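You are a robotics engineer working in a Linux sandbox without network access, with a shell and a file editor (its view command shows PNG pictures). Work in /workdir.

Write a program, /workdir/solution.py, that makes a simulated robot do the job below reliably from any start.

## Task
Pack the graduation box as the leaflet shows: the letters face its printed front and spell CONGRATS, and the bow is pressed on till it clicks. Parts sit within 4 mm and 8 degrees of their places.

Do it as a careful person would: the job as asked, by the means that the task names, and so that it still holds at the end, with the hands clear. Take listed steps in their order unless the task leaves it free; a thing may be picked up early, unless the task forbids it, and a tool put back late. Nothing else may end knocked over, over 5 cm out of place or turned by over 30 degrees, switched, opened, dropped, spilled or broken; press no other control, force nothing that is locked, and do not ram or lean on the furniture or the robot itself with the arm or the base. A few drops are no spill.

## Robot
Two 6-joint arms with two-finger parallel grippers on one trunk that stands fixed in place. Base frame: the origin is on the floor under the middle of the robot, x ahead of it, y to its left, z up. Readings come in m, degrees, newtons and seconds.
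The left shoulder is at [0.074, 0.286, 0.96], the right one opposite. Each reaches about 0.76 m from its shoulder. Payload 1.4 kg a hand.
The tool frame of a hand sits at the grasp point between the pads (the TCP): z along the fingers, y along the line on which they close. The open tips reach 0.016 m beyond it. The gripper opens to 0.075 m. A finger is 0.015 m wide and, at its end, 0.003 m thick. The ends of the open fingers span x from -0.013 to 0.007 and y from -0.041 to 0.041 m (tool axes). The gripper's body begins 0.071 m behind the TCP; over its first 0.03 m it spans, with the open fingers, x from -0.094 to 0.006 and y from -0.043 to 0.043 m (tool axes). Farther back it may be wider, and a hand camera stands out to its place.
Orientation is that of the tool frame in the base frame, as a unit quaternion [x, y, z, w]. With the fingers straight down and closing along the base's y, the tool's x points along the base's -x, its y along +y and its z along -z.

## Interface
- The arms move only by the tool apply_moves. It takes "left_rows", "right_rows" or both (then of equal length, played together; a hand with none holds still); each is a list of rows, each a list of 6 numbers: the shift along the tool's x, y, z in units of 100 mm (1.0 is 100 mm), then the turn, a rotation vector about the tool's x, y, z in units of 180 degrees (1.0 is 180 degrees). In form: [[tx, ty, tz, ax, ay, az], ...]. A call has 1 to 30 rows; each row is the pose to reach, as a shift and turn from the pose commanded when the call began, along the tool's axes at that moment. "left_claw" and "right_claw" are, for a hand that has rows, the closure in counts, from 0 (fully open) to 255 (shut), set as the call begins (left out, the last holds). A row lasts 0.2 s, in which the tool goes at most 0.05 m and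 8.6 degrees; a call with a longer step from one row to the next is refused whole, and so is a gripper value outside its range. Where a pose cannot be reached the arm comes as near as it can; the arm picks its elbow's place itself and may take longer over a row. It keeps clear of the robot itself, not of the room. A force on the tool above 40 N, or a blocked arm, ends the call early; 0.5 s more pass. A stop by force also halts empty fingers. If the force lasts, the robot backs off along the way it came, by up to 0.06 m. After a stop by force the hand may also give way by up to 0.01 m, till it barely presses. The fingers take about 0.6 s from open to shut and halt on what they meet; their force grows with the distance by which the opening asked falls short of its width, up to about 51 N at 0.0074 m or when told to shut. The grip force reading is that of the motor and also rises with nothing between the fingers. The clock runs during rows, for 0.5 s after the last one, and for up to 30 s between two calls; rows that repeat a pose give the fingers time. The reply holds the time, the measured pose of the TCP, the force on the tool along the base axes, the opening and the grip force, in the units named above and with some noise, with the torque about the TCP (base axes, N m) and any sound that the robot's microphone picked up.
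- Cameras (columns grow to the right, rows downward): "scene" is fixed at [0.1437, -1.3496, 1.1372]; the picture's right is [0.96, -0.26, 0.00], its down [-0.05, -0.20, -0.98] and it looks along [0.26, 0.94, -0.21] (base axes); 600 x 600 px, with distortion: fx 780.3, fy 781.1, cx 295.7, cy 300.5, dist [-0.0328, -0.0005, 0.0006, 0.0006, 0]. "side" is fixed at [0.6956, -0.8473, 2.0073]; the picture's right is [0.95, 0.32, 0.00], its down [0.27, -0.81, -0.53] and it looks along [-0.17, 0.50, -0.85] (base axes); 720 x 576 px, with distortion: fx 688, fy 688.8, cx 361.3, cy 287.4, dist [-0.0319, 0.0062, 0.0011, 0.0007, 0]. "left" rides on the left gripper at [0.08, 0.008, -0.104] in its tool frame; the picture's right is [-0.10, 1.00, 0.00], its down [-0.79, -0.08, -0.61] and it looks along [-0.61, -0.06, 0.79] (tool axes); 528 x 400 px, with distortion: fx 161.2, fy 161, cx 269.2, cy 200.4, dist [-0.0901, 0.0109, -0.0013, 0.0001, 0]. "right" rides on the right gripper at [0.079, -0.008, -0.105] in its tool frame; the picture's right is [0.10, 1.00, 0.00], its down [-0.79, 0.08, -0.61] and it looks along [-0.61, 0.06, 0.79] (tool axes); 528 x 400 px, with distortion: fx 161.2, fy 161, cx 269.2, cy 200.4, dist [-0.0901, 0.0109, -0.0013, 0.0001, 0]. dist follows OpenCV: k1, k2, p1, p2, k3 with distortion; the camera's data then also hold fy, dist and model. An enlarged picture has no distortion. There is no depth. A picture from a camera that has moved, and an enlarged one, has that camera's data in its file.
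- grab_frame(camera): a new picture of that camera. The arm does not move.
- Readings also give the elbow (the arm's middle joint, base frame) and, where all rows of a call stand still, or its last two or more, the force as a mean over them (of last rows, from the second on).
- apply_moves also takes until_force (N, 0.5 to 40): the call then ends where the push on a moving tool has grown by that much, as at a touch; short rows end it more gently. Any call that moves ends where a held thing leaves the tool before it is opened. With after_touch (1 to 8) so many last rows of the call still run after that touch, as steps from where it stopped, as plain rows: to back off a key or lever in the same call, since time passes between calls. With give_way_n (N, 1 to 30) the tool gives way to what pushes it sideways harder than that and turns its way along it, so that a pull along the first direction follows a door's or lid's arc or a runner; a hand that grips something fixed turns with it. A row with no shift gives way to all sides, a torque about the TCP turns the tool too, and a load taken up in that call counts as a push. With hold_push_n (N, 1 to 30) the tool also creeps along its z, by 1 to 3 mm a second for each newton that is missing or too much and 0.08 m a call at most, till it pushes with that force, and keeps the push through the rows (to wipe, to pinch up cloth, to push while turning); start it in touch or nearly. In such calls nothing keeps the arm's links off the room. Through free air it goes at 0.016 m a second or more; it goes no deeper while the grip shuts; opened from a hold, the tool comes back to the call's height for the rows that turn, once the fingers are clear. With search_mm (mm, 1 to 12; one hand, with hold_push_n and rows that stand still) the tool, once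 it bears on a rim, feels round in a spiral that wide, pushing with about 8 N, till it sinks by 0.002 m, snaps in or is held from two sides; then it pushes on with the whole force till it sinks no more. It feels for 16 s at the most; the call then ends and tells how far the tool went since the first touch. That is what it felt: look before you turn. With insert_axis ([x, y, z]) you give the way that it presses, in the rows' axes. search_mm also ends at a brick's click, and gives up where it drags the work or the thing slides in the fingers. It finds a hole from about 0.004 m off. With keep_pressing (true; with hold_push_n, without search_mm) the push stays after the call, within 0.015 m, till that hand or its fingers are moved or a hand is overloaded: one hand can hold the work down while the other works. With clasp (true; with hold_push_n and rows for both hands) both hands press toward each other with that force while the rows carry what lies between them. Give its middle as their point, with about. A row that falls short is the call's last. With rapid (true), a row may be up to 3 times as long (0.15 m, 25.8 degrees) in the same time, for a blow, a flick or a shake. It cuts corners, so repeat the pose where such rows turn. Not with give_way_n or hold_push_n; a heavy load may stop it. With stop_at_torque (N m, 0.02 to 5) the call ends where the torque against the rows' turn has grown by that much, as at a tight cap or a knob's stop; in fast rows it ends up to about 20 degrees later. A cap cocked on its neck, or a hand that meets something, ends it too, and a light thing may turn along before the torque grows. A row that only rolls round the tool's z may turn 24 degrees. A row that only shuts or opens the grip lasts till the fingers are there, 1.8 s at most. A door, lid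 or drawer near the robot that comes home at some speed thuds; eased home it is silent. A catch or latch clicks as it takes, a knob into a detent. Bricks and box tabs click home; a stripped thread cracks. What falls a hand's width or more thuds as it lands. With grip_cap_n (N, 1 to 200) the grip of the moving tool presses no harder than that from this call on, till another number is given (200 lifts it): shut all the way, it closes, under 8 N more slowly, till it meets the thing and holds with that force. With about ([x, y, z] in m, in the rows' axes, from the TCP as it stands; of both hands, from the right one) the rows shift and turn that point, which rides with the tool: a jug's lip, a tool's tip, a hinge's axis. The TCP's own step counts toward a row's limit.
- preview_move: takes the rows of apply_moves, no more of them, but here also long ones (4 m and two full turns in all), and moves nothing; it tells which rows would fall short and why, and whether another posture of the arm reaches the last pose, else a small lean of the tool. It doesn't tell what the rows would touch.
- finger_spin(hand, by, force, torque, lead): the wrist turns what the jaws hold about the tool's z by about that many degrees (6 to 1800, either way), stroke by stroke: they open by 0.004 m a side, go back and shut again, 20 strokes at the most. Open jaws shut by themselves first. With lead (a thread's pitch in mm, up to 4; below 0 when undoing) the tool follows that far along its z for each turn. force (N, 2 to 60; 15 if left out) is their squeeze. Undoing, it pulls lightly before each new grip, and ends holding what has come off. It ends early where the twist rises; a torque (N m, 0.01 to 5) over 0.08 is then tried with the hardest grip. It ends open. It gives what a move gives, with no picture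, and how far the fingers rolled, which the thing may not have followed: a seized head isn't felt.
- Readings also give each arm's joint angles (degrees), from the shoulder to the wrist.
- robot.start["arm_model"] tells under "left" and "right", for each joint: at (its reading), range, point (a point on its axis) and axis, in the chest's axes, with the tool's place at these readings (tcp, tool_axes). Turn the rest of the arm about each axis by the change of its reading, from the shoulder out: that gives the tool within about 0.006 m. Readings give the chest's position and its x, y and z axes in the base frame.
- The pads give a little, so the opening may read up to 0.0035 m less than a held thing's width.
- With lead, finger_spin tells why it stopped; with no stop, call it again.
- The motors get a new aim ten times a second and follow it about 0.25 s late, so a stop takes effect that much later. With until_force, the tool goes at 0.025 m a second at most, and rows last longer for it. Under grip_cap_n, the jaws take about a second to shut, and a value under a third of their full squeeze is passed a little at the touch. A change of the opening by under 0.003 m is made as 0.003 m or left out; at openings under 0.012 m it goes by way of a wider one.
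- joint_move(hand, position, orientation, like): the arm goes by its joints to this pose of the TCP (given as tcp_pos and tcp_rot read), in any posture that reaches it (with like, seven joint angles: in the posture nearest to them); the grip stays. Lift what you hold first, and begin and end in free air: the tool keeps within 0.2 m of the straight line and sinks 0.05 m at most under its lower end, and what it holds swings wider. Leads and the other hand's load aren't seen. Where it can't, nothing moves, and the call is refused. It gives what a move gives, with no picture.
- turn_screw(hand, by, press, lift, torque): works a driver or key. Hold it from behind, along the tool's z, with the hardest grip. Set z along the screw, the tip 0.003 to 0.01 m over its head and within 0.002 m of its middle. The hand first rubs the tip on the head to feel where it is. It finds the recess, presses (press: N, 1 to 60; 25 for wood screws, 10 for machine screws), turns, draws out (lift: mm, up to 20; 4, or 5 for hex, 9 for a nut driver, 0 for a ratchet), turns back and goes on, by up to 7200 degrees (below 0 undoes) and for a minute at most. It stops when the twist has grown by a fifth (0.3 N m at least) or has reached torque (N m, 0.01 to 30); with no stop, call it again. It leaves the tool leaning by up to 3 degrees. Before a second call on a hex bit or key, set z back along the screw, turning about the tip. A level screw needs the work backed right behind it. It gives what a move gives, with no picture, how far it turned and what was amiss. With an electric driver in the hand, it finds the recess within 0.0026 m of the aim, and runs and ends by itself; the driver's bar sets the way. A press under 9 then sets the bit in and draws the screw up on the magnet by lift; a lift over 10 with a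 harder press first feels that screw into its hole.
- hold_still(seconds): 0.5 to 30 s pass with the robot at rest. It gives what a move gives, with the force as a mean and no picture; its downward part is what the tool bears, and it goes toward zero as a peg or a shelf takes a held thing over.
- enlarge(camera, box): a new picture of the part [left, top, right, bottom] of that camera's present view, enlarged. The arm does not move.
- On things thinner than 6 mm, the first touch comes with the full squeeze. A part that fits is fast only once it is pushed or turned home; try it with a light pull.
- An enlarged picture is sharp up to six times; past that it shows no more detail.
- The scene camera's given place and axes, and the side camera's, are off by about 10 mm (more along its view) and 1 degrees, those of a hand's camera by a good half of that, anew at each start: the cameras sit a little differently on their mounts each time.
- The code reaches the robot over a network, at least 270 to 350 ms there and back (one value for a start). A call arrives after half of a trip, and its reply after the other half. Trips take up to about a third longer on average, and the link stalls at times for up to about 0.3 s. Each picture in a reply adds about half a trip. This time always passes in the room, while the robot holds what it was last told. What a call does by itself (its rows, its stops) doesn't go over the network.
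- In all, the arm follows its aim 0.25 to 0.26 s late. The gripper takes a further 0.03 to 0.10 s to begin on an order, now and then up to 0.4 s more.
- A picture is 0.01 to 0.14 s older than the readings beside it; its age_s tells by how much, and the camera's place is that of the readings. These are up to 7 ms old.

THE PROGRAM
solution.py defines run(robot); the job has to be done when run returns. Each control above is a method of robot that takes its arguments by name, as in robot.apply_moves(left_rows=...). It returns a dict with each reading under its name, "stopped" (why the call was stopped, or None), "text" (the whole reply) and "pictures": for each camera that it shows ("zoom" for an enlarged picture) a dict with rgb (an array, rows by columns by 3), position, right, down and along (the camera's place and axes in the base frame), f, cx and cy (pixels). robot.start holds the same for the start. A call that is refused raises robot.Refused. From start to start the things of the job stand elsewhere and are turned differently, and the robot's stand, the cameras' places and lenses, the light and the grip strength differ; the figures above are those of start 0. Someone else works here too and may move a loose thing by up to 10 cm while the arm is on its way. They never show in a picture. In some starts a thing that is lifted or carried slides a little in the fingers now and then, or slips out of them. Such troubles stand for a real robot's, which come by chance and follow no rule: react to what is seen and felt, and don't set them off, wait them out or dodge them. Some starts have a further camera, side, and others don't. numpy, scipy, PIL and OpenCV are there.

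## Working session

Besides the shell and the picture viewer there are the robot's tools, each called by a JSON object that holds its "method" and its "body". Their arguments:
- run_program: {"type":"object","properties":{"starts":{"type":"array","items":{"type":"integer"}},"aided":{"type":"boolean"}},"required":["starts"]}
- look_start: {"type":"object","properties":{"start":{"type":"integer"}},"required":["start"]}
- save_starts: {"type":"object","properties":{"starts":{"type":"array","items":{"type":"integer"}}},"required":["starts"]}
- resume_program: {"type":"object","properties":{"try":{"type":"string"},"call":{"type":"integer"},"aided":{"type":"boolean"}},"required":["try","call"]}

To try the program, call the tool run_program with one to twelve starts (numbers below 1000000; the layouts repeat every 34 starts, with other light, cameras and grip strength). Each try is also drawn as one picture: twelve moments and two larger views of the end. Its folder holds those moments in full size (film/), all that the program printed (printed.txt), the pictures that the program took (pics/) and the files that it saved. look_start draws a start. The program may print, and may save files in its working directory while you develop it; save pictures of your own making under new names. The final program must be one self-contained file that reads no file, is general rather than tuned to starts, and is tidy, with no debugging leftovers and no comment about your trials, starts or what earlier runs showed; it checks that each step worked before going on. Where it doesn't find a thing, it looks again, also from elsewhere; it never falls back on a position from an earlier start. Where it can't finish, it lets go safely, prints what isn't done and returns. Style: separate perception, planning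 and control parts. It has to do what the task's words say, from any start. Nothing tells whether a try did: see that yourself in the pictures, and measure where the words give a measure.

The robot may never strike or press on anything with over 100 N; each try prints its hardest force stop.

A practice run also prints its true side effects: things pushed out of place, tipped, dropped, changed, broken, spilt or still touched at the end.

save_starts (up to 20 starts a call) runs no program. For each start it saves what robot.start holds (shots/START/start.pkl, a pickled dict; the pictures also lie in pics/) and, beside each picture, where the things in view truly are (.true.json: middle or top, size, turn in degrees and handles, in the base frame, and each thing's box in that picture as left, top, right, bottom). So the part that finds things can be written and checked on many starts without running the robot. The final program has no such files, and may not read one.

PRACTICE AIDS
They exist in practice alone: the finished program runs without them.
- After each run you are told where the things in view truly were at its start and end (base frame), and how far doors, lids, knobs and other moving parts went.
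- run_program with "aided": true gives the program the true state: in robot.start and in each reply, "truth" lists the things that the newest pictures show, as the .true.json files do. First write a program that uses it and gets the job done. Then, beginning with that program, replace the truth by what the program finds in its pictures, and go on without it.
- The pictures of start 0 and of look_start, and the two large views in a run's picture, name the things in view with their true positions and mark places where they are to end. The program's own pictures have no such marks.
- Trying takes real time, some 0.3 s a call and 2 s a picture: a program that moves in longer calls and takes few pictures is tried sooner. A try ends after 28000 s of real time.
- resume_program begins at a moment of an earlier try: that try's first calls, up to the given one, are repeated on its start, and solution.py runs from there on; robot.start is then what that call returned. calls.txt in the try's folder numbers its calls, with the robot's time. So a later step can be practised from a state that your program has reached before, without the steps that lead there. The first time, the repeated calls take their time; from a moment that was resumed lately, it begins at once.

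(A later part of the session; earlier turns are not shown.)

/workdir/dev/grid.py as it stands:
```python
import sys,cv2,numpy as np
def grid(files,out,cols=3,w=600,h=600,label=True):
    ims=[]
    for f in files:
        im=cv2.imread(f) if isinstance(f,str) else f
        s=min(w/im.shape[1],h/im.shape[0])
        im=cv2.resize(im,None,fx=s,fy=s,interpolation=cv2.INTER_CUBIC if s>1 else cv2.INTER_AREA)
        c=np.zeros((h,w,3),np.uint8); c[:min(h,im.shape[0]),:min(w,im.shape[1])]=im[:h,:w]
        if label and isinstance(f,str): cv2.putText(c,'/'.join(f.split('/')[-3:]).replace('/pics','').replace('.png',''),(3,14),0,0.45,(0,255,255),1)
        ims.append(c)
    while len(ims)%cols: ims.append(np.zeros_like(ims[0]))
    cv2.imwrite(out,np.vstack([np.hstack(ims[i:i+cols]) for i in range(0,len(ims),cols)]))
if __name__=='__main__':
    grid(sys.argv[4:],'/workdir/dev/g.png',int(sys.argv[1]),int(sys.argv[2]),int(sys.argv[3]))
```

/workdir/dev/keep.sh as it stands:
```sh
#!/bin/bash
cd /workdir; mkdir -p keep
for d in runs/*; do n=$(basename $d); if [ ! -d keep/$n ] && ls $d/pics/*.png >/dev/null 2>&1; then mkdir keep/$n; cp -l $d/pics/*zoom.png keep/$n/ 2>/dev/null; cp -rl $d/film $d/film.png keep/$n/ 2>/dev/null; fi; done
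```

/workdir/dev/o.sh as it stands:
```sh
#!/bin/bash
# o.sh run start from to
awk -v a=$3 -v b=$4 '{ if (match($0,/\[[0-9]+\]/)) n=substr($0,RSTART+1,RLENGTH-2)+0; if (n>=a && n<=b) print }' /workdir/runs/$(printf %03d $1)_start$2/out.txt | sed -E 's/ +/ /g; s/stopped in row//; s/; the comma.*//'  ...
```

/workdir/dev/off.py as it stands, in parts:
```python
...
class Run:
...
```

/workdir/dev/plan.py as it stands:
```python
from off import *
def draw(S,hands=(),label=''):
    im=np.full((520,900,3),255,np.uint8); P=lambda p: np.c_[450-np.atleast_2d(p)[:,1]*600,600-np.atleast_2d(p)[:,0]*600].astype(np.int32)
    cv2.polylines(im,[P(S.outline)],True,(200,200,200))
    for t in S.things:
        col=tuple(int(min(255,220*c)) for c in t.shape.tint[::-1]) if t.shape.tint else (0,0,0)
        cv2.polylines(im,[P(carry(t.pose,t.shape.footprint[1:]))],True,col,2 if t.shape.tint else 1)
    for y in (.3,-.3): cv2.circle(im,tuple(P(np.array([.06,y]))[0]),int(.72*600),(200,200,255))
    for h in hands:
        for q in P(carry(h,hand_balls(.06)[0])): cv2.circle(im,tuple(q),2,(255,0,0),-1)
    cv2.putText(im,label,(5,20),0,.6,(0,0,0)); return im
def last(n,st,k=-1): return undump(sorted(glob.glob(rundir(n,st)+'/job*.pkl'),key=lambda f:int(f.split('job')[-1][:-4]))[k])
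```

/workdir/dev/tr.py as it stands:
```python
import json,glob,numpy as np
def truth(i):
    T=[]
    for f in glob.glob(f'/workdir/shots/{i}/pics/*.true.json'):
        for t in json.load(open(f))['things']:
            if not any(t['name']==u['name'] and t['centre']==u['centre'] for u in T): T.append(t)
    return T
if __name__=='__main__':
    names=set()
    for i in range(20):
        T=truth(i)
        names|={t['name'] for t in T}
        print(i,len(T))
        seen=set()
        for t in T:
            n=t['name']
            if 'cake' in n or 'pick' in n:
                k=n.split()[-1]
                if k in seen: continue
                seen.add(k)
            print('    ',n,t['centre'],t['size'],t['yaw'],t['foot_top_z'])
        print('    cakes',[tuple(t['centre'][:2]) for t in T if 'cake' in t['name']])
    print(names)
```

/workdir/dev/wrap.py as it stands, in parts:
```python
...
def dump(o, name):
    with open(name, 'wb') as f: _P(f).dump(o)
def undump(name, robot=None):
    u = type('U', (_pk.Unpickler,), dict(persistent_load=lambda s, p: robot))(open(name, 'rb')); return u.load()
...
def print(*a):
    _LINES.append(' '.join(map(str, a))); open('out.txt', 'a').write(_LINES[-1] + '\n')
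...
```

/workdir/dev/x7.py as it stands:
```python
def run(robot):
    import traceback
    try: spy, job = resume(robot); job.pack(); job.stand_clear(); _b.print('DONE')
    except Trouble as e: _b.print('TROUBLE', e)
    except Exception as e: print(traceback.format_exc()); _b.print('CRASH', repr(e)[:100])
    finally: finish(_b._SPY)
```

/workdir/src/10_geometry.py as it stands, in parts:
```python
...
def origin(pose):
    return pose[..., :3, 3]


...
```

View /workdir/dev/g.png

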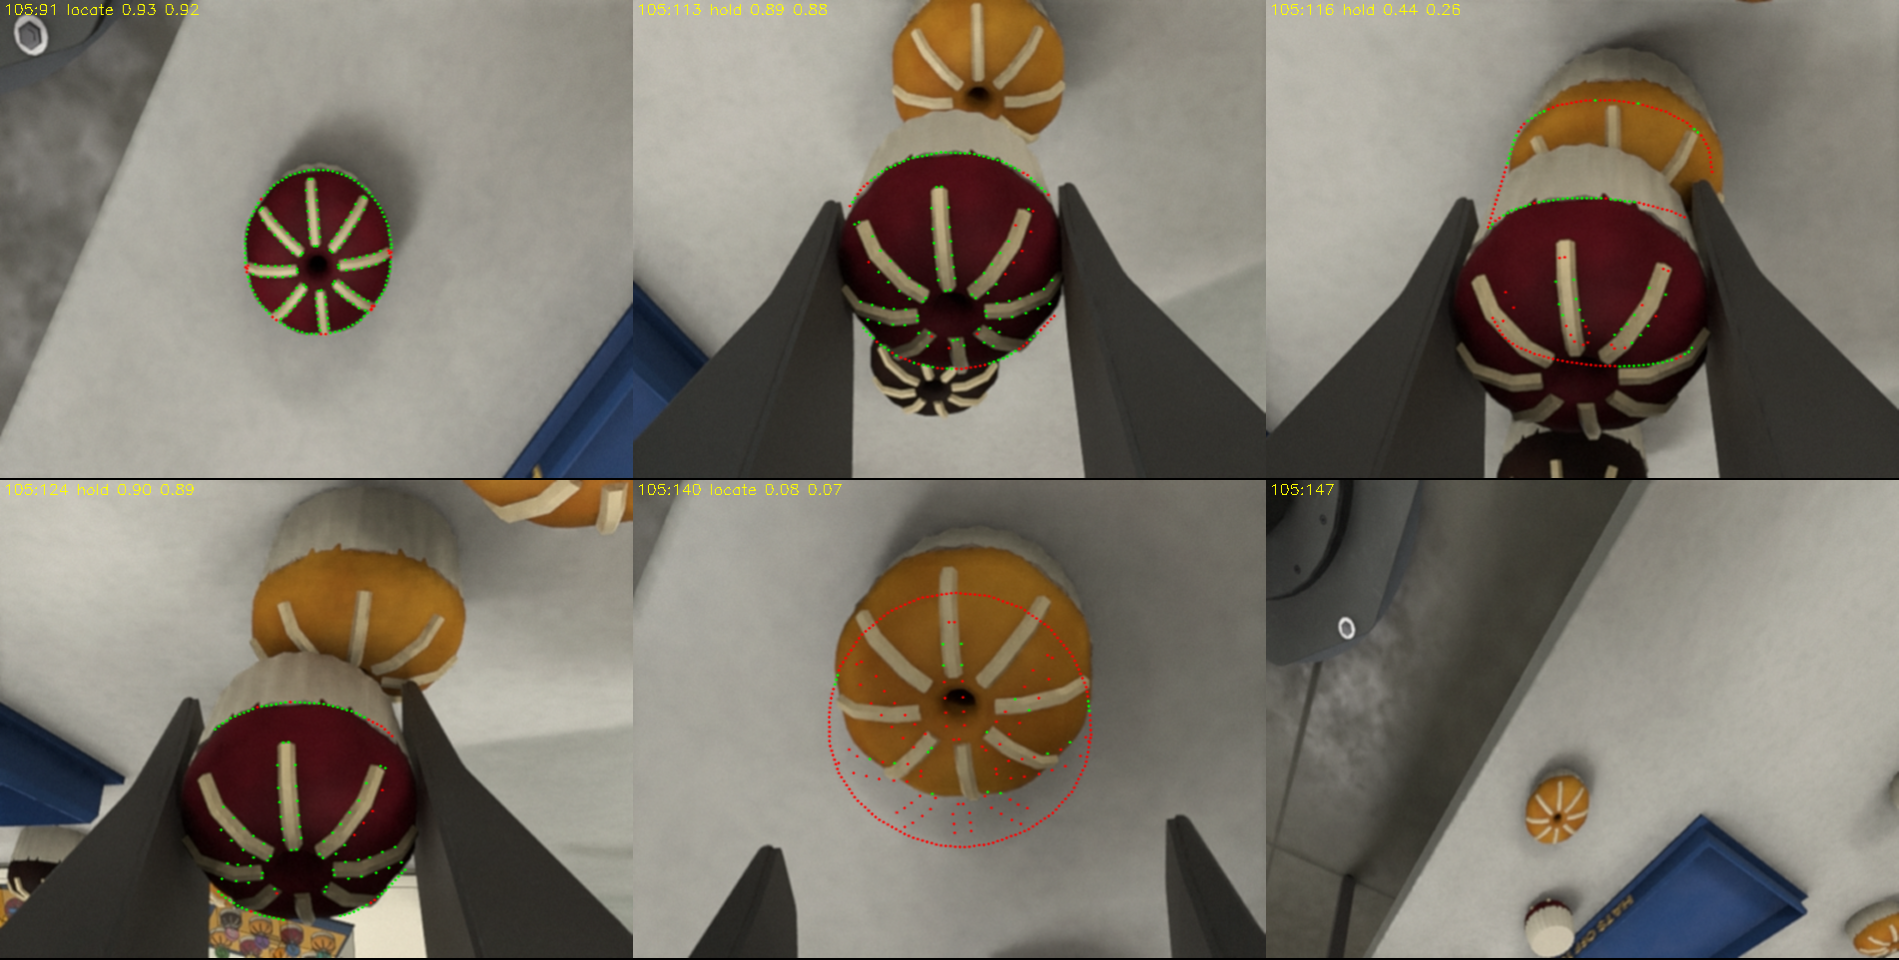

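```bash
cd /workdir/dev && cat off.py | head -60; python - <<'E'
from plan import *
R=Run(89,105); job=last(89,105,0)
for t in job.scene.things: print(t.name,np.round(origin(t.pose),3))
for n,name,kw,e in R.log:
    if n in (91,97,108,113,116,120,122,124,126,128,131,136,137,138,140): print(n,name,np.round(e['left_tcp_pos'],3),e['left_force'],e['left_finger_gap'])
R=Run(89,104)
for n,name,kw,e in R.log:
    if 259<n<304: print(n,name,kw.get('left_claw'),kw.get('grip_cap_n'),e['left_finger_gap'],e['left_gripper_force'],e['stopped'])
E
```

```text
# offline helpers: loads the current sources and a run's views
import glob,os,sys,numpy as np,cv2,copy,time
exec(''.join(open(f).read() for f in sorted(glob.glob('/workdir/src/[0-8]*.py')))+open('/workdir/dev/wrap.py').read())
sys.path.insert(0,'/workdir/dev'); os.system('/workdir/dev/keep.sh')
from grid import grid
from tr import truth
np.set_printoptions(precision=3,suppress=True,linewidth=170)
def rundir(n,st): return '/workdir/runs/%03d_start%d'%(n,st)
class Run:
    def __init__(s,n,st):
        s.d=rundir(n,st); s.st=st; L=undump(s.d+'/log.pkl'); s.views={v.call:v for v in L['views']}; s.moves=L['moves']; s.log=L['log']; s.notes=L.get('notes')
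        s.files=sorted([f for f in glob.glob(s.d.replace('/runs/','/keep/')+'/*_zoom.png')],key=lambda f:int(os.path.basename(f).split('_')[0]))
        s.files=dict(zip(sorted(s.views),s.files[-len(s.views):]))
        s.job=undump(s.d+'/job.pkl') if os.path.exists(s.d+'/job.pkl') else None
    def view(s,call,recal=False):
        v=copy.copy(s.views[call]); v.raw=cv2.imread(s.files[call])
        v.rgb=cv2.GaussianBlur(np.minimum(v.raw[...,::-1]/v.white,255/v.white.max()).astype(np.float32),(0,0),0.7); v.colours={}
        if recal: v.model=s.job.arms[v.side].model; v.locate()
        return v
def overlay(v,items,up=1.2,label=None):
    im=cv2.resize(v.raw,None,fx=up,fy=up,interpolation=cv2.INTER_CUBIC)
    for it in items:
        shape,pose=it[:2]; col=it[2] if len(it)>2 else (0,0,255)
        for p,n,c in (visible_contour(v,shape,pose,()) if hasattr(shape,'contour') else [(shape,0,0)]):
            for q in v.project(carry(pose,p))[0]:
                if abs(q).max()<3000: cv2.circle(im,tuple(np.round((q+0.5)*up*4-2).astype(int)),3,col,-1,cv2.LINE_AA,2)
    cv2.putText(im,label or '%d %s'%(v.call,v.side),(3,14),0,0.5,(0,255,255),1)
    return im
def show(ims,cols=3,w=634,h=479): grid(ims,'/workdir/dev/g.png',cols,w,h)
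SETS=sorted([(22,15),(22,17),(22,3),(22,14),(21,1),(21,7)]+[(24,i) for i in (0,2,4,5,6,8,9,10,11,12)],key=lambda x:x[1])
def survey(n,st):
    R=Run(n,st); return R,[R.view(v.call,True) for v in R.job.views],R.job.calibration
def survey(n,st):
    R=Run(n,st); f=sorted(glob.glob(R.d+'/job*.pkl'),key=os.path.getmtime)[0]; R.job=undump(f); return R,[R.view(c,True) for c in getattr(R.job,'survey_calls',None) or [v.call for v in R.job.views]],R.job.calibration
del print
box [ 0.536 -0.023  0.734]
insert [ 0.673 -0.422  0.734]
rack [ 0.412 -0.302  0.734]
lid [0.694 0.349 0.734]
leaflet [0.761 0.022 0.734]
chocolate cake [0.553 0.199 0.734]
red velvet cake [0.36  0.047 0.734]
red velvet cake [0.426 0.378 0.734]
chocolate cake [0.686 0.022 0.734]
lemon cake [0.445 0.162 0.734]
lemon cake [0.373 0.496 0.734]
lemon cake [0.414 0.284 0.734]
lemon cake [0.681 0.135 0.734]
bow [ 0.408 -0.129  0.734]
pick C [ 0.386 -0.326  0.739]
pick O [ 0.438 -0.374  0.739]
pick N [ 0.386 -0.23   0.739]
pick G [ 0.438 -0.278  0.739]
pick R [ 0.386 -0.374  0.739]
pick A [ 0.438 -0.23   0.739]
pick T [ 0.438 -0.326  0.739]
pick S [ 0.386 -0.278  0.739]
stand [-0.    0.    0.96]Traceback (most recent call last):
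  File "<stdin>", line 5, in <module>
KeyError: 'left_tcp_pos'
```

```bash
cd /workdir && sed -n 100,300p src/25_shapes.py
```

```text
    def __init__(self, scale=1.0, tint=None):
        self.unit, self.tint = scale * MM, tint
        self.columns = np.array(self.COLUMNS) * self.unit
        self.footprint = np.concatenate([np.zeros((1, 3))] + [rectangle(half_x, half_y, 0, 8) + circle(rounding, 0, x, y, 32)
                                                              for x, y, half_x, half_y, rounding, _ in self.columns[:1]])
        self.solids = [solid * self.unit for solid in self.build()]
        self.screens = [planes_of(solid * self.unit) for solid in self.opaque()]
        self.corners = np.concatenate(self.solids + [np.zeros((1, 3))])
        self.height, self.radius = self.corners[:, 2].max(), length(self.corners[:, :2]).max()

    def build(self):
        """Its convex pieces."""
        return []

    def opaque(self):
        """The pieces that hide what is behind them."""
        return self.build()

    def hides(self, camera, points):
        return np.any([np.zeros(len(points), bool)] + [pierce(planes, camera, points) for planes in self.screens], 0)

    def pattern(self, x, y):
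        """Where the plan colour is and where it is not, seen from above."""
        radius = np.hypot(x, y)
        return radius < 18, (radius > 29) & (radius < 35)

    def contour(self, view, pose):
        """Points of its edges, their normals in the picture, and the colour that ends there."""
        return [(*silhouette(view, pose, self.solids), self.colour)]

    def levelled(self, pose):
        """The upright pose that leaves the pivot where it is."""
        height = self.pivot * self.unit
        return upright(*carry(pose, [0, 0, height]), heading(pose)) @ shift(z=-height)

    def swung(self, pose):
        """Poses into which it may turn as the fingers shut on it, or as it misses its seat."""
        return []

    def cocked(self, pose):
        """Poses in which it may be caught on the rim of its seat."""
        return []

    def blindness(self, hands):
        """The cost of seating it with these grasps: seen too much from the side, it is hard to tell how far away it is."""
        return 0.6 * np.maximum(np.pi - lean(hands) - self.blind_tilt, 0) / DEG

    def entry(self, pose, depth, arm_base):
        """The poses that it passes on its way down into a seat."""
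        return []

    def from_plan(self, views, pose):
        """The pose that a match of its pattern stands for."""
        return pose

    def settle(self, views, pose, reach):
        """A first guess that is near enough for the fit of the edges."""
        return pose


class Fingers(Shape):
    is_hand = True

    def contour(self, view, pose):
        points, normals = silhouette(view, pose, finger_solids(view.gap))
        tips = points[:, 2] > -0.04
        return [(points[tips], normals[tips], "finger")]


class Box(Shape):
    colour = plan_colour = "navy"
    plan_height, least_support, rise = 12, 0.62, 0.8 * MM
    FLOOR, LEDGE = 4, 6
    symmetry, grip = 1, Grip(lattice([-131.6, 131.6], [-30, 0, 30], [-90 * DEG, 90 * DEG], [0]), 16, 8, 3, 20)
    COLUMNS = [(0, 0, 139, 79.3, 0, FLOOR), (131.6, 0, 1.5, 73.5, 0, 23.6), (-131.6, 0, 1.5, 73.5, 0, 23.6),
               (0, 72, 133, 1.5, 0, 23.6), (0, -72, 133, 1.5, 0, 23.6)]

    def build(self, flare=0.0):
        walls = np.r_[block(133.1, 73.5, 3.7, 19.6, 6), rectangle(131.1 - flare, 71.5 - flare, 23.6, 6)]
        return [block(139 + flare, 79.3 + flare, 0, 3.7, 6), walls]

    def opaque(self):
        return [block(half_x, half_y, 0, top) + [x, y, 0] for x, y, half_x, half_y, _, top in self.COLUMNS[1:]]

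    def pattern(self, x, y):
        edge = np.maximum(np.abs(x) - 133, np.abs(y) - 73)
        return (edge > -14) & (edge < -2), (edge > 14) & (edge < 26)

    def fill(self):
        """With the insert in it, only a thin dark rim of its own colour is left to see and to hold."""
        self.colour, self.grip = "filled box", replace(self.grip, height=21, floor=18, slack=7)
        self.solids = [solid * self.unit for solid in self.build(flare=0.5)]

    def veil(self):
        """Through the lid its colour is washed out, and glare may hide parts of it."""
        self.colour, self.least_support, self.usable_support = "dark", 0.2, 0.9

    def print_seen(self, views, pose):
        """How plainly the lettering shows on the wall at -y."""
        band = lattice(np.arange(-120, 121, 2), [-73.5], [9, 11, 13, 15])
        views = [view for view in views if self.faces(view, pose, band[len(band) // 2], [0, -1, 0]) > 0.3]
        lettered, blank = band[np.abs(band[:, 0]) < 60], band[np.abs(band[:, 0]) > 90]
        return [contrast([view], "red share", lettered * self.unit, blank * self.unit, pose) for view in views]

    def faces(self, view, pose, point, normal):
        ray = carry(inverse(pose), origin(view.pose)) - point * self.unit
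        return ray @ normal / length(ray)


class Insert(Shape):
    colour = plan_colour = "gold"
    plan_height, least_support, snug, blind_tilt = 12, 0.58, True, 36 * DEG
    grip = Grip([(0, 0, 0, 0), (0, 0, 90 * DEG, 0)], 26, 16, 19, 14, slack=14)
    COLUMNS = [(0, 0, 129, 69.45, 0, 12.7), (0, 0, 13.5, 5.6, 0, 34)]

    def build(self):
        legs = [np.r_[lattice([-129, 129], [side * 69.45, side * 67], [10.4]), lattice([-124.3, 124.3], [side * 65.1], [0])]
                for side in (1, -1)]
        return [block(129, 69.45, 10.4, 12.7, 6), block(13.5, 5.6, 12.7, 34)] + legs

    def hides(self, camera, points):
        rays = points - camera
        crossings = (camera + rays * (11.5 * self.unit - camera[2]) / rays[:, 2:])[:, None, :2] / self.unit
        through_hole = (length(crossings - SLOTS).min(1) < 17) & (unit_length(rays)[:, 2] < -0.3)
        return super().hides(camera, points) & ~through_hole

    def pattern(self, x, y):
        hole = np.min([np.hypot(x - a, y - b) for a, b in SLOTS], 0)
        edge = np.maximum(np.abs(x) - 129, np.abs(y) - 69.45)
        return (edge < -3) & (hole > 25), (hole < 16) | (edge > 6) & (edge < 14)

    def contour(self, view, pose):
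        inward = -np.tile(circle(1, 0, count=16), (len(SLOTS), 1))
        rims = (np.repeat(np.c_[SLOTS, np.full(len(SLOTS), 12.7)], 16, 0) - 22 * inward) * self.unit
        rays = unit_length(carry(inverse(pose), origin(view.pose)) - rims)
        rims[np.sum(rays * inward, 1) > 0, 2] = 10.4 * self.unit
        normals, steep = picture_normals(view, pose, rims, np.cross(inward, [0, 0, 1]), inward), rays[:, 2] > 0.3
        return super().contour(view, pose) + [(rims[steep], normals[steep], self.colour)]


class Cake(Shape):
    colour, plan_colour = "crumb", "not table"
    plan_height, plan_yaws, least_score, least_support = 30, [0.0], 0.25, 0.35
    COLUMNS = [(0, 0, 0, 0, 22.5, 31), (0, 0, 0, 0, 18, 37), (0, 0, 0, 0, 11, 40)]
    # It is held best by its flat sides, where the lines of icing end.
    grip = Grip([(0, 0, 0, 0), (-5, 0, 0, 3)], 24, 15, 43.7, 200, higher=7, squash=1, turn_costs=(0, 5, 5))
    symmetry, patch, least_points, blind_tilt = 24, (21, 29), 70, 45 * DEG
    most_lean, is_springy = 6 * DEG, True
    LEAST_ICING, HOLE_FLOOR, HOLE_DEPTH = 0.15, 20, 20
    DOME = np.array([[21.7, 20.5], [22.4, 23.8], [22.1, 29.6], [17.1, 36.9], [9, 39]])
    SPOKE, SPOKE_RADIUS = np.array([[6.1, 39.8], [12.2, 38.7], [17.3, 36.3], [21.4, 30.8]]), 1.4

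    def build(self):
        return [lathe(*self.DOME), lathe((19, 0), self.DOME[0])]

    def spokes(self, offset=0.0, radii=(9, 12, 15.5, 18.5)):
        """Points on the eight lines of icing, or that angle beside them."""
        profile = np.c_[radii, np.zeros(len(radii)), np.interp(radii, *self.SPOKE.T)]
        return carry(turn(Z, np.arange(8) * np.pi / 4 + offset), profile).reshape(-1, 3) * self.unit

    def icing(self, views, poses):
        return contrast(views, "blue", self.spokes(), self.spokes(np.pi / 8), poses)

    def cocked(self, pose):
        return pose @ shift(z=23 * self.unit) @ screw(np.pad(circle(18 * DEG, 0)[::4], ((0, 0), (3, 0)))) @ shift(z=-20 * self.unit)

    def settle(self, views, pose, reach=12 * MM):
        return climb(lambda poses: self.icing(views, poses), pose, reach, 1.5 * MM, 22.5 * DEG, 7.5 * DEG)

    def contour(self, view, pose):
        radii = np.linspace(*self.SPOKE[[0, -1], 0], 8)
        points = self.spokes(radii=radii)
        along = unit_length(self.spokes(radii=radii + 0.1 * np.sign(radii.mean() - radii)) - points)
        camera = carry(inverse(pose), origin(view.pose))
        rays = unit_length(camera - points)
        facing = np.sum(unit_length(points - [0, 0, 12 * self.unit]) * rays, 1) > 0.45
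        across, is_end = unit_length(np.cross(along, rays)), np.resize(np.isin(radii, radii[[0, -1]]), len(points))
        (dome, cup), from_above = self.solids, camera[2] > self.DOME[0, 1] * self.unit
        edges = [(*silhouette(view, pose, [dome], [] if from_above else [cup]), self.colour)]
        if unit_length(camera)[2] < 0.75:
            edges.append((*silhouette(view, pose, [cup], [dome] if from_above else []), "any"))
        for side in (1, -1):
            rim = points + side * self.SPOKE_RADIUS * self.unit * across * np.where(is_end, 0.3, 1)[:, None]
            normals = np.where(is_end[:, None], picture_normals(view, pose, rim, across, along),
                               picture_normals(view, pose, rim, along, -side * across))
            edges.append((rim[facing], normals[facing], self.colour))
        return edges


class Bow(Shape):
    colour, plan_colour = "ribbon", "not table"
    plan_height, plan_yaws, least_score, least_support = 27, [0.0], 0.25, 0.4
    symmetry, grip = 24, Grip([(0, 0, 0, 0)], 20, 6, 47.2, 4)
    is_springy, patch = True, (21, 22)
    COLUMNS = [(0, 0, 0, 0, 24.5, 33)]
    LOOP = np.array([[2, 22], [14.3, 21.2], [19.9, 22.8], [23.8, 24.9], [24.9, 26.9], [23.1, 28.3], [18.7, 28.6], [12.9, 27.8]])
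    LOOPS = turn(Z, np.arange(9) * 40 * DEG)

    def build(self):
        loop = np.r_[np.insert(self.LOOP, 1, -4, 1), np.insert(self.LOOP, 1, 4, 1)]
        return [lathe((16.8, 0), (16.8, 22)), *carry(self.LOOPS, loop), lathe((10, 22), (16, 31), (15, 33))]
```

```bash
cd /workdir/dev && python - <<'E'
from plan import *
R=Run(89,105)
for n,name,kw,e in R.log:
    if 89<n<141 and name=='apply_moves': print(n,np.round(e['left_tcp_pos'],3),e['left_force'],e['left_finger_gap'],e.get('heard') or '')
R=Run(89,104)
for n,name,kw,e in R.log:
    if 259<n<304 and name!='enlarge': print(n,name[:4],kw.get('left_claw',''),e['left_finger_gap'],e['left_gripper_force'],e['stopped'] or '',end=' | ')
E
```

```text
90 [0.359 0.05  0.991] [-3.0, 2.8, -1.6] 0.059 
92 [0.359 0.055 0.803] [-0.2, -0.8, 1.1] 0.059 
94 [0.359 0.054 0.778] [0.1, 0.5, 1.4] 0.059 
95 [0.357 0.052 0.762] [0.9, 1.1, 1.6] 0.059 
96 [0.357 0.052 0.762] [-0.3, -0.5, 1.1] 0.059 
98 [0.356 0.051 0.762] [0.2, 0.2, 0.9] 0.0402 
103 [0.356 0.051 0.762] [-0.3, -0.1, 0.4] 0.0592 
104 [0.356 0.051 0.762] [0.3, -1.1, -0.5] 0.0394 
109 [0.358 0.052 0.801] [-0.2, 0.2, -1.8] 0.0394 
110 [0.358 0.052 0.83 ] [0.2, 0.4, -1.6] 0.0394 
112 [0.462 0.243 0.83 ] [-3.0, 0.1, -0.2] 0.0394 
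114 [0.462 0.239 0.78 ] [0.0, 0.0, 2.0] 0.0394 
115 [0.462 0.238 0.78 ] [0.5, -0.2, 2.4] 0.0394 
121 [0.459 0.238 0.789] [2.5, -1.2, -1.4] 0.0392 
122 [0.47  0.237 0.781] [-0.6, -1.0, 6.7] 0.0392 
123 [0.47  0.237 0.781] [-0.4, 0.3, 5.2] 0.0392 
125 [0.464 0.24  0.78 ] [-1.6, 0.6, 2.3] 0.0394 
126 [0.466 0.242 0.773] [0.9, 0.8, 6.7] 0.0394 
127 [0.461 0.243 0.762] [-0.2, -0.9, 5.2] 0.0397 
129 [0.462 0.241 0.755] [-3.0, 0.0, 15.5] 0.0397 
130 [0.462 0.242 0.754] [-1.4, -0.3, 11.8] 0.0394 
132 [0.455 0.244 0.768] [0.6, 0.4, -2.1] 0.0394 
133 [0.449 0.245 0.797] [0.3, 0.3, -1.4] 0.0394 
135 [0.356 0.051 0.801] [2.6, -1.5, -0.9] 0.0394 
136 [0.354 0.053 0.774] [-0.2, -0.5, -0.1] 0.0394 
137 [0.356 0.051 0.761] [-1.0, 1.5, 1.3] 0.0394 
138 [0.357 0.05  0.761] [-1.3, 1.8, 1.0] 0.0533 
139 [0.361 0.051 0.804] [0.0, -0.4, -1.5] 0.0533 
260 appl 119 0.0401 0.1  | 261 hold  0.0401 0.1  | 262 hold  0.0401 0.0  | 263 hold  0.0401 0.0  | 264 hold  0.0401 0.0  | 265 appl 54 0.0591 0.0  | 266 appl 121 0.039 0.1  | 267 hold  0.039 0.0  | 268 hold  0.039 0.0  | 269 hold  0.039 0.0  | 270 hold  0.039 0.0  | 271 appl 54 0.0591 0.1  | 272 appl 123 0.039 0.0  | 273 hold  0.039 0.1  | 274 hold  0.039 0.1  | 275 hold  0.039 0.0  | 276 hold  0.039 0.1  | 277 appl 54 0.0591 0.0  | 278 appl 125 0.0382 0.5  | 279 hold  0.0382 0.2  | 280 hold  0.0382 0.8  | 281 hold  0.0382 0.3  | 282 hold  0.0382 0.6  | 283 appl 54 0.0591 0.0  | 284 appl 127 0.0388 0.1  | 285 hold  0.037 0.8  | 286 hold  0.037 1.0  | 287 hold  0.037 1.0  | 288 hold  0.037 0.0  | 289 appl  0.037 1.3  | 290 appl  0.037 0.9  | 291 join  0.037 0.8  | 292 appl  0.037 0.9  | 295 appl  0.037 0.6  | 296 appl  0.037 0.9  | 299 appl  0.037 0.1  | 300 appl  0.037 0.8  | 302 appl 75 0.053 0.0  | 303 appl  0.053 0.1  | 
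```

```bash
cd /workdir/dev && grep -E 'gripped (choc|lemon|red)|seated  (choc|lemon|red|pick)|down    (choc|lemon|red)' ../runs/089_start104/out.txt | sed -E 's/ +/ /g; s/\|.*gap/gap/' | cut -c1-100; cp ../solution.py /tmp/x7.py; printf 'def run(robot):\n    robot.hold_still(seconds=0.5)\n' > ../solution.py
```

```text
[95] down lemon cake err -0.9 -0.3 -1.1 gap 59.1 grip 0.1 F 0.0 0.7 0.8 J3 74
[126] gripped lemon cake err -1.6 -0.6 0.1 gap 38.8 grip 0.0 F -1.6 1.6 0.4 J3 73
[134] seated lemon cake err -0.4 0.7 -0.5 gap 36.9 grip 0.3 F -2.2 1.2 0.8 J3 84
[213] down chocolate err 0.3 0.3 0.1 gap 59.3 grip 0.1 F -0.2 0.0 0.5 J3 114
[220] gripped chocolate err 1.3 0.2 0.2 gap 38.2 grip 1.5 F 0.1 -0.2 0.5 J3 114
[231] seated chocolate err 0.3 0.4 0.3 gap 38.2 grip 0.7 F 0.7 0.0 0.9 J3 67
[257] down lemon cake err 0.2 -0.6 1.8 gap 59.1 grip 0.0 F -0.6 -1.5 1.3 J3 77
[288] gripped lemon cake err 0.2 -0.7 0.8 gap 38.8 grip 0.1 F -0.4 -0.3 0.1 J3 77
[299] seated lemon cake err 0.1 0.4 0.0 gap 37.0 grip 0.1 F 0.4 -0.3 1.4 J3 73
[316] down lemon cake err -1.9 0.6 0.0 gap 58.5 grip 0.1 F -1.6 -1.0 4.1 J3 75
[335] gripped lemon cake err -0.9 1.1 -0.6 gap 38.6 grip 0.8 F -1.4 -1.0 0.4 J3 75
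[351] seated lemon cake err -0.3 -0.1 -0.2 gap 38.6 grip 0.5 F -0.7 0.7 0.6 J3 76
[366] down lemon cake err -0.7 0.5 1.0 gap 59.5 grip 0.1 F -0.2 0.9 1.0 J3 74
[391] gripped lemon cake err 0.6 -1.0 0.7 gap 39.3 grip 0.0 F 1.0 0.0 0.3 J3 74
[402] seated lemon cake err -0.1 -0.5 -1.3 gap 37.4 grip 0.0 F -0.1 0.6 1.4 J3 75
[417] down red velvet err -0.6 0.5 -0.6 gap 59.1 grip 0.1 F 0.8 -0.3 1.5 J3 111
[424] gripped red velvet err -0.1 0.4 -0.4 gap 39.5 grip 0.6 F -0.8 1.1 -0.1 J3 111
[435] seated red velvet err -1.3 -0.5 -1.0 gap 39.5 grip 0.4 F -0.4 -0.7 0.3 J3 76
[448] down lemon cake err -0.1 0.2 -0.1 gap 58.5 grip 0.1 F 0.0 0.7 1.2 J3 100
[455] gripped lemon cake err 0.1 -1.6 0.5 gap 39.7 grip 0.7 F -1.2 0.1 -0.1 J3 100
[466] seated lemon cake err -0.3 -0.3 -0.9 gap 39.7 grip 1.2 F -0.7 0.0 0.7 J3 84
[479] down lemon cake err -1.1 0.6 -0.6 gap 58.7 grip 0.0 F 0.5 0.8 1.5 J3 90
[492] gripped lemon cake err 1.3 -0.2 -1.7 gap 38.2 grip 1.6 F -0.3 0.3 0.5 J3 90
[503] seated lemon cake err -0.9 1.0 0.2 gap 38.2 grip 1.3 F -1.0 0.8 1.6 J3 61
[516] down red velvet err -0.6 -0.3 -0.2 gap 59.1 grip 0.1 F 0.1 0.2 1.3 J3 72
[523] gripped red velvet err 0.8 -0.1 -0.3 gap 38.2 grip 1.6 F 1.0 0.1 -0.9 J3 72
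[534] seated red velvet err -0.7 -0.1 0.2 gap 38.2 grip 1.1 F 0.0 1.0 0.6 J3 75
[547] down lemon cake err -0.4 -0.2 -0.1 gap 59.3 grip 0.0 F 0.6 0.7 1.0 J3 121
[554] gripped lemon cake err -0.9 -0.1 0.3 gap 38.4 grip 1.9 F -0.4 1.0 1.1 J3 121
[565] seated lemon cake err -1.8 1.2 -0.8 gap 38.4 grip 1.6 F -0.1 0.4 1.1 J3 70
[578] down chocolate err 0.1 0.8 0.2 gap 59.3 grip 0.1 F -0.1 1.2 0.7 J3 83
[585] gripped chocolate err 0.9 1.3 0.6 gap 38.2 grip 1.3 F 0.6 0.5 0.8 J3 83
[596] seated chocolate err 0.4 -0.4 -0.3 gap 38.2 grip 1.6 F -0.1 -0.6 1.3 J3 77
[639] seated pick G err -1.4 -0.2 -1.1 gap 26.8 grip 7.3 F 2.8 3.2 -1.1 J3 76
[642] seated pick G err -0.1 -0.2 0.1 gap 26.8 grip 7.1 F -1.7 -3.2 0.5 J3 71
[671] seated pick N err -1.4 -0.3 -0.8 gap 26.6 grip 10.4 F 0.4 -0.3 1.4 J3 78
[674] seated pick N err 1.3 -0.1 0.2 gap 26.6 grip 10.1 F -2.1 -2.9 0.8 J3 72
[703] seated pick O err -1.1 0.4 -1.6 gap 26.4 grip 15.2 F 0.9 0.7 -0.2 J3 75
[706] seated pick O err -1.3 0.1 0.4 gap 26.4 grip 15.6 F -2.8 -1.9 0.3 J3 74
[735] seated pick C err 0.2 0.4 -0.4 gap 26.4 grip 12.3 F 0.9 0.0 0.1 J3 78
[738] seated pick C err -0.2 0.3 0.4 gap 26.4 grip 12.2 F -2.5 -0.9 -0.6 J3 76
[767] seated pick S err -0.9 -0.9 -2.8 gap 26.4 grip 15.3 F 2.6 2.1 -0.4 J3 49
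[770] seated pick S err 1.7 0.6 0.0 gap 26.4 grip 15.6 F -2.9 -3.1 -0.4 J3 44
[799] seated pick T err -0.1 0.1 -0.7 gap 26.8 grip 7.4 F -0.3 0.1 1.4 J3 76
[802] seated pick T err -0.5 -0.0 -0.0 gap 26.8 grip 7.5 F -3.2 -1.2 -0.1 J3 75
[831] seated pick A err -0.5 0.1 -0.7 gap 26.4 grip 15.4 F -0.5 0.9 1.6 J3 74
[834] seated pick A err 1.0 0.0 -0.0 gap 26.4 grip 15.6 F -2.8 -1.8 0.6 J3 70
[863] seated pick R err -1.0 -0.6 -1.4 gap 26.8 grip 6.8 F 2.5 1.1 0.0 J3 78
[866] seated pick R err 0.5 0.7 -0.2 gap 26.8 grip 7.7 F -3.6 -1.2 0.4 J3 71
```

{"method": "resume_program", "body": {"try": "runs/089_start104", "call": 283}}

```text
start 104: the program ran to its end; ended at 537 s after 1 calls; force stops 0; side effects: grad cake broken; picture: runs/090_start104/film.png
truly, at the start (base frame, m): graduation gift box middle [0.634, -0.003, 0.75], turned 73.0 degrees; card insert middle [0.733, -0.425, 0.754], turned 22.0 degrees; chocolate bite cake middle [0.527, 0.239, 0.757], turned 108.0 degrees; lemon bite cake middle [0.444, 0.358, 0.757], turned 125.0 degrees; red velvet bite cake middle [0.41, 0.181, 0.757], turned -19.0 degrees; lemon bite cake middle [0.44, 0.253, 0.757], turned 87.0 degrees; lemon bite cake middle [0.596, 0.327, 0.757], turned 127.0 degrees; red velvet bite cake middle [0.602, 0.469, 0.757], turned 39.0 degrees; lemon bite cake middle [0.479, 0.073, 0.757], turned -180.0 degrees; chocolate bite cake middle [0.468, 0.435, 0.757], turned 133.0 degrees; red letter pick middle [0.429, -0.283, 0.768], turned -96.0 degrees; orange letter pick middle [0.474, -0.338, 0.768], turned -96.0 degrees; yellow letter pick middle [0.44, -0.186, 0.768], turned -96.0 degrees; green letter pick middle [0.485, -0.241, 0.768], turned -96.0 degrees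; teal letter pick middle [0.423, -0.332, 0.768], turned -96.0 degrees; blue letter pick middle [0.49, -0.192, 0.768], turned -96.0 degrees
truly, at the end (base frame, m): graduation gift box middle [0.476, -0.003, 0.75], turned 97.0 degrees; card insert middle [0.477, -0.003, 0.758], turned 97.0 degrees; chocolate bite cake middle [0.527, 0.239, 0.757], turned 108.0 degrees; lemon bite cake middle [0.444, 0.358, 0.757], turned 125.0 degrees; red velvet bite cake middle [0.41, 0.181, 0.757], turned -19.0 degrees; lemon bite cake middle [0.44, 0.253, 0.757], turned 87.0 degrees; lemon bite cake middle [0.596, 0.327, 0.757], turned 127.0 degrees; red velvet bite cake middle [0.602, 0.469, 0.757], turned 39.0 degrees; lemon bite cake middle [0.583, 0.191, 0.757], turned -170.0 degrees; chocolate bite cake middle [0.456, -0.094, 0.761], turned 75.0 degrees; red letter pick middle [0.429, -0.283, 0.768], turned -96.0 degrees; orange letter pick middle [0.474, -0.338, 0.768], turned -96.0 degrees; yellow letter pick middle [0.44, -0.186, 0.768], turned -96.0 degrees; green letter pick middle [0.485, -0.241, 0.768], turned -96.0 degrees; teal letter pick middle [0.423, -0.332, 0.768], turned -96.0 degrees; blue letter pick middle [0.49, -0.192, 0.768], turned -96.0 degrees
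```

{"method": "resume_program", "body": {"try": "runs/089_start104", "call": 140}}

```text
start 104: the program ran to its end; ended at 270 s after 1 calls; force stops 0; side effects: grad cake broken; picture: runs/091_start104/film.png
truly, at the start (base frame, m): graduation gift box middle [0.634, -0.003, 0.75], turned 73.0 degrees; card insert middle [0.733, -0.425, 0.754], turned 22.0 degrees; chocolate bite cake middle [0.527, 0.239, 0.757], turned 108.0 degrees; lemon bite cake middle [0.444, 0.358, 0.757], turned 125.0 degrees; red velvet bite cake middle [0.41, 0.181, 0.757], turned -19.0 degrees; lemon bite cake middle [0.44, 0.253, 0.757], turned 87.0 degrees; lemon bite cake middle [0.596, 0.327, 0.757], turned 127.0 degrees; red velvet bite cake middle [0.602, 0.469, 0.757], turned 39.0 degrees; lemon bite cake middle [0.479, 0.073, 0.757], turned -180.0 degrees; chocolate bite cake middle [0.468, 0.435, 0.757], turned 133.0 degrees; red letter pick middle [0.429, -0.283, 0.768], turned -96.0 degrees; orange letter pick middle [0.474, -0.338, 0.768], turned -96.0 degrees; yellow letter pick middle [0.44, -0.186, 0.768], turned -96.0 degrees; green letter pick middle [0.485, -0.241, 0.768], turned -96.0 degrees; teal letter pick middle [0.423, -0.332, 0.768], turned -96.0 degrees; blue letter pick middle [0.49, -0.192, 0.768], turned -96.0 degrees
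truly, at the end (base frame, m): graduation gift box middle [0.634, -0.003, 0.75], turned 73.0 degrees; card insert middle [0.733, -0.425, 0.754], turned 22.0 degrees; chocolate bite cake middle [0.527, 0.239, 0.757], turned 108.0 degrees; lemon bite cake middle [0.444, 0.358, 0.757], turned 125.0 degrees; red velvet bite cake middle [0.41, 0.181, 0.757], turned -19.0 degrees; lemon bite cake middle [0.44, 0.253, 0.757], turned 87.0 degrees; lemon bite cake middle [0.596, 0.327, 0.757], turned 127.0 degrees; red velvet bite cake middle [0.602, 0.469, 0.757], turned 39.0 degrees; lemon bite cake middle [0.492, 0.18, 0.757], turned -173.0 degrees; chocolate bite cake middle [0.468, 0.435, 0.757], turned 133.0 degrees; red letter pick middle [0.429, -0.283, 0.768], turned -96.0 degrees; orange letter pick middle [0.474, -0.338, 0.768], turned -96.0 degrees; yellow letter pick middle [0.44, -0.186, 0.768], turned -96.0 degrees; green letter pick middle [0.485, -0.241, 0.768], turned -96.0 degrees; teal letter pick middle [0.423, -0.332, 0.768], turned -96.0 degrees; blue letter pick middle [0.49, -0.192, 0.768], turned -96.0 degrees
```

```bash
cd /workdir/dev; ./o.sh 89 104 85 226 130; python - <<'E'
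from plan import *
R=Run(89,104)
for n,name,kw,e in R.log:
    s='left' if 'left_finger_gap' in e else 'right'
    if (95<n<140 or 214<n<236) and name!='enlarge': print(n,name[:4],kw.get('left_claw',kw.get('right_claw','')),e.get('left_finger_gap'),e.get('left_gripper_force'),e['stopped'] or '',end=' | ')
E
```

```text
[91] locate lemon cake sup 0.90 n 223 d -0.7 1.4 1.7 | 0.1 -0.2 0.5
[93] locate lemon cake sup 0.86 n 251 d -1.6 -0.2 -1.9 | -0.1 0.0 -0.0
[95] down lemon cake err -0.9 -0.3 -1.1 | -0.2 0.1 -0.0 gap 59.1 grip 0.1 F 0.0 0.7 0.8 J3 74
[97] locate lemon cake sup 0.78 n 305 d 0.9 -0.1 -1.3 | -0.2 -0.4 -0.1
[126] gripped lemon cake err -1.6 -0.6 0.1 | -0.2 0.1 -0.0 gap 38.8 grip 0.0 F -1.6 1.6 0.4 J3 73
[130] hold lemon cake sup 0.76 n 225 d 0.7 0.2 -0.4 | 0.2 -0.4 0.3
[130] miss lemon cake max 0.3 z 19.4 19.4
[131] hover lemon cake err -0.7 -0.6 0.1 | 0.1 0.0 -0.2 gap 36.9 grip 0.6 F 0.6 0.0 1.3 J3 84
[133] hold lemon cake sup 0.79 n 227 d 0.8 -0.1 -0.3 | -0.2 -0.7 0.2
[133] miss lemon cake max 1.0 z -0.5 -0.5
[134] seated lemon cake err -0.4 0.7 -0.5 | -0.0 0.2 0.3 gap 36.9 grip 0.3 F -2.2 1.2 0.8 J3 84
[136] hold lemon cake sup 0.81 n 227 d 0.9 -0.1 -0.6 | -0.0 -0.5 0.1
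[136] miss lemon cake max 0.7 z -0.9 -0.9
[139] locate lemon cake sup 0.69 n 248 d 2.6 -1.1 -4.6 | -0.0 -0.4 -0.1
== box left tilt 36 cost 1.3 lean 0 hand 36 -> table lean 0
[143] locate box sup 1.00 n 304 d 1.3 1.5 -0.6 | 0.1 -0.2 0.0
[145] locate box sup 1.00 n 283 d -1.2 -0.3 -0.4 | 0.1 -0.1 -0.0
[147] down box err -2.5 -1.2 -3.2 | -0.3 0.7 -0.1 gap 20.9 grip 0.2 F -1.5 0.0 0.3 J3 59
[149] locate box sup 0.92 n 244 d -0.3 0.6 -0.2 | 0.1 -0.2 0.1
[150] gripped box err -0.8 -1.1 -2.8 | -0.0 0.5 -0.6 gap 2.7 grip 18.6 F -1.7 0.2 0.2 J3 59
[156] locate box sup 1.00 n 274 d 0.8 0.5 -1.1 | 0.2 -0.1 -0.1
[162] locate insert sup 0.99 n 290 d 0.5 -2.4 1.6 | -0.2 -0.3 -1.4
[164] locate insert sup 0.78 n 344 d -2.9 0.3 -1.0 | -0.1 -0.2 0.2
[166] down insert err -0.2 -0.0 0.3 | -0.0 -0.2 -0.2 gap 0.0 grip 41.4 F -0.2 -0.3 0.4 J3 73
[168] locate insert sup 0.76 n 227 d -0.7 0.2 -0.5 | -0.2 -0.3 -0.2
[176] again insert sup 1.00 n 299 d -0.5 1.3 1.2 | -0.1 0.1 0.1
[176] result insert -414.1 -67.6 -1.4 yaw -79.7 False
== insert right tilt 32 cost 3.4 
[179] locate insert sup 0.99 n 300 d 1.7 -0.3 -0.1 | -0.1 0.0 0.1
[181] locate insert sup 1.00 n 292 d -1.1 -0.5 -1.4 | -0.1 -0.0 -0.1
[183] down insert err -0.5 -0.1 -0.7 | -0.0 0.4 -0.1 gap 46.0 grip 0.0 F 0.0 -0.1 0.9 J3 73
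[185] locate insert sup 0.91 n 267 d -0.4 -0.2 -0.4 | -0.0 -0.1 0.0
[186] gripped insert err 0.8 0.2 0.0 | -0.0 0.1 -0.0 gap 10.6 grip 26.8 F 1.3 -0.6 -0.4 J3 73
[191] hold insert sup 0.92 n 267 d 0.1 -0.0 0.2 | 0.2 0.1 0.0
[192] locate box sup 1.00 n 39 d 0.7 -1.0 0.6 | -0.3 0.1 -0.2
[192] miss insert max 1.9 z 78.0 78.5
[193] hover insert err 0.4 -0.3 -0.1 | -0.3 0.2 -0.1 gap 10.6 grip 27.4 F -0.5 -0.1 0.2 J3 69
[195] hold insert sup 0.95 n 272 d 0.1 0.1 0.1 | 0.2 0.0 -0.0
[196] locate box sup 0.00 n 3 d 0.0 -0.0 0.6 | 0.0 0.0 0.0
[196] miss insert max 1.7 z -0.8 0.7
[197] seated insert err 0.3 0.1 0.2 | -0.1 -0.3 -0.0 gap 10.6 grip 27.0 F -0.4 -0.2 -0.6 J3 71
[199] hold insert sup 0.93 n 100 d -0.0 0.4 0.1 | 0.5 0.2 -0.0
[199] miss insert max 1.1 z -1.3 1.1
[202] locate insert sup 0.99 n 209 d 0.1 -0.1 -0.8 | -0.1 0.4 0.0
[202] result insert 0.7 -0.8 -0.8 yaw -0.0 True
== chocolate cake left tilt 28 cost 1.6 
[209] locate chocolate sup 0.90 n 240 d -0.2 0.6 1.4 | 0.2 -0.3 0.9
[211] locate chocolate sup 0.76 n 291 d -2.3 -0.8 -1.5 | 0.0 0.4 -0.0
[213] down chocolate err 0.3 0.3 0.1 | -0.1 0.2 0.2 gap 59.3 grip 0.1 F -0.2 0.0 0.5 J3 114
[215] locate chocolate sup 0.73 n 287 d -0.6 -0.7 -0.1 | -0.6 0.6 -0.7
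[220] gripped chocolate err 1.3 0.2 0.2 | -0.1 0.2 -0.3 gap 38.2 grip 1.5 F 0.1 -0.2 0.5 J3 114
[225] hold chocolate sup 0.78 n 199 d 1.5 -0.9 -0.2 | 0.2 -0.2 0.9
[226] locate box sup 1.00 n 208 d 0.2 -2.0 0.1 | -0.1 0.1 -0.0
[226] miss chocolate max 3.0 z 47.5 47.5
96 appl  0.0591 0.0  | 98 appl 119 0.0405 0.1  | 99 hold  0.0395 0.0  | 100 hold  0.0395 0.5  | 101 hold  0.0395 0.2  | 102 hold  0.0395 0.6  | 103 appl 54 0.0597 0.0  | 104 appl 121 0.0391 0.8  | 105 hold  0.039 0.1  | 106 hold  0.039 0.6  | 107 hold  0.039 0.0  | 108 hold  0.039 0.6  | 109 appl 54 0.0591 0.1  | 110 appl 123 0.0386 0.6  | 111 hold  0.0386 0.5  | 112 hold  0.0386 0.2  | 113 hold  0.0386 0.3  | 114 hold  0.0386 0.3  | 115 appl 54 0.0597 0.1  | 116 appl 125 0.0393 0.0  | 117 hold  0.0378 0.0  | 118 hold  0.038 0.2  | 119 hold  0.038 0.3  | 120 hold  0.038 0.0  | 121 appl 54 0.0591 0.0  | 122 appl 127 0.0388 0.0  | 123 hold  0.0369 0.8  | 124 hold  0.0369 0.7  | 125 hold  0.0369 0.6  | 126 hold  0.0369 0.6  | 127 appl  0.0369 0.7  | 128 join  0.0369 0.0  | 129 appl  0.0369 1.1  | 131 appl  0.0369 0.6  | 132 appl  0.0369 1.2  | 134 appl  0.0369 0.3  | 135 appl  0.0369 1.2  | 137 appl 75 0.0528 0.1  | 138 appl  0.0528 0.0  | 216 appl 119 0.0382 1.5  | 217 hold  0.0382 1.6  | 218 hold  0.0382 1.0  | 219 hold  0.0382 1.9  | 220 hold  0.0382 1.8  | 221 appl  0.0382 1.2  | 222 appl  0.0382 1.2  | 223 join  0.0382 0.9  | 224 appl  0.0382 1.0  | 227 appl  0.0382 1.6  | 228 appl  0.0382 0.8  | 231 appl  0.0382 0.7  | 232 appl  0.0382 1.7  | 234 appl 75 0.0532 0.0  | 235 appl  0.0532 0.0  | 
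```

```bash
cd /workdir/dev && ls; cat ../runs/089_start104/printed.txt | head; grep -l -i 'broken' ../runs/*/*.txt | head; cat > pin.py <<'E'
from off import *
import pickle
out=[]
for d in sorted(glob.glob('/workdir/runs/0[6-9]*_start*')):
    if not os.path.exists(d+'/log.pkl'): continue
    try: L=undump(d+'/log.pkl')
    except Exception as e: continue
    log=L['log']; unit=None
    for x in L.get('notes') or []:
        if 'shape' in x: unit=x['shape'].unit; break
    cur=None
    for i,(n,name,kw,e) in enumerate(log):
        if kw.get('grip_cap_n')==200 and i+4<len(log) and log[i+1][1]=='hold_still':
            s='left' if 'left_claw' in kw else 'right'
            rec=dict(n=n,claw=kw[s+'_claw'],g0=e[s+'_finger_gap'],g=[log[i+k][3][s+'_finger_gap'] for k in range(1,5)],f=[log[i+k][3][s+'_gripper_force'] for k in range(1,5)],stopped=e['stopped'],open=log[i-1][3].get(s+'_finger_gap') or log[i-2][3].get(s+'_finger_gap'))
            if cur and n-cur['tries'][-1]['n']==6: cur['tries'].append(rec)
            else: cur=dict(run=os.path.basename(d),side=s,unit=unit,tries=[rec]); out.append(cur)
pickle.dump(out,open('pin.pkl','wb')); print(len(out))
E
time python pin.py
```

```text
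a.txt
a1.py
a2.py
a3.py
b.txt
base0.py
cal.pkl
chk.py
d0.txt
d1.txt
drops.py
dry.py
dry.sh
e.py
e1.py
e10.py
e11.py
e12.py
e13.py
e14.py
e2.py
e3.py
e4.py
e5.py
e6.py
e7.py
e8.py
e9.py
ed.py
ev.sh
fallen.pkl
fit0.py
g.png
g1.png
g1.py
g2.png
g2.py
g3.py
g4.py
g5.py
grid.py
keep.sh
kin0.py
m_scene0.png
m_scene1.png
m_side0.png
m_side1.png
mont.py
mp.py
o.sh
off.py
out.txt
plan.py
pp.py
prep.py
runs.py
scenes.pkl
story.py
sweep.pkl
t1.py
t10.py
t100.py
t101.py
t102.py
t103.py
t104.py
t105.py
t106.py
t107.py
t108.py
t109.py
t11.py
t110.py
t12.py
t120.py
t121.py
t122.py
t123.py
t124.py
t125.py
t126.py
t127.py
t128.py
t129.py
t13.py
t130.py
t130_base.pkl
t130_sheen.pkl
t130_tip3.pkl
t130_v3.pkl
t131.py
t132.py
t133.py
t134.py
t135.py
t136.py
t137.py
t138.pkl
t138.py
t139.py
t14.py
t140.py
t141.py
t142.py
t143.py
t144.py
t145.py
t146.py
t147.py
t15.py
t150.py
t151.py
t152.py
t153.py
t154.py
t155.py
t156.py
t157.py
t158.py
t159.py
t16.py
t160.py
t161.py
t162.py
t163.py
t17.py
t18.py
t19.py
t2.py
t20.py
t21.py
t22.py
t23.py
t24.py
t25.py
t26.py
t27.py
t28.py
t29.py
t3.py
t30.py
t31.py
t32.py
t33.py
t34.py
t35.py
t36.py
t37.py
t38.py
t39.py
t4.py
t40.py
t41.py
t42.py
t43.py
t44.py
t45.py
t46.py
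t47.py
t48.py
t5.py
t50.py
t51.py
t52.py
t53.py
t54.py
t55.py
t56.py
t57.py
t58.py
t59.py
t6.py
t60.py
t61.py
t62.py
t63.py
t64.pkl
t64.py
t65.py
t7.py
t70.py
t71.py
t72.py
t73.py
t74.py
t75.py
t76.py
t77.py
t78.py
t8.py
t80.py
t81.py
t82.py
t83.py
t9.py
t90.py
t91.py
t92.py
t93.py
t94.py
t95.py
t96.py
t97.py
t98.py
t99.py
tip.py
tl.py
tr.py
v.py
vv.py
wrap.py
x1.py
x10.py
x11.py
x12.py
x13.py
x14.py
x15.py
x2.py
x3.py
x4.py
x5.py
x6.py
x7.py
x8.py
x9.py
[242] lost lemon cake; [899] the held thing left th; [899] lost lid; [1001] snap']; DONE
864
real	0m9.545s
user	0m8.846s
sys	0m0.305s
```

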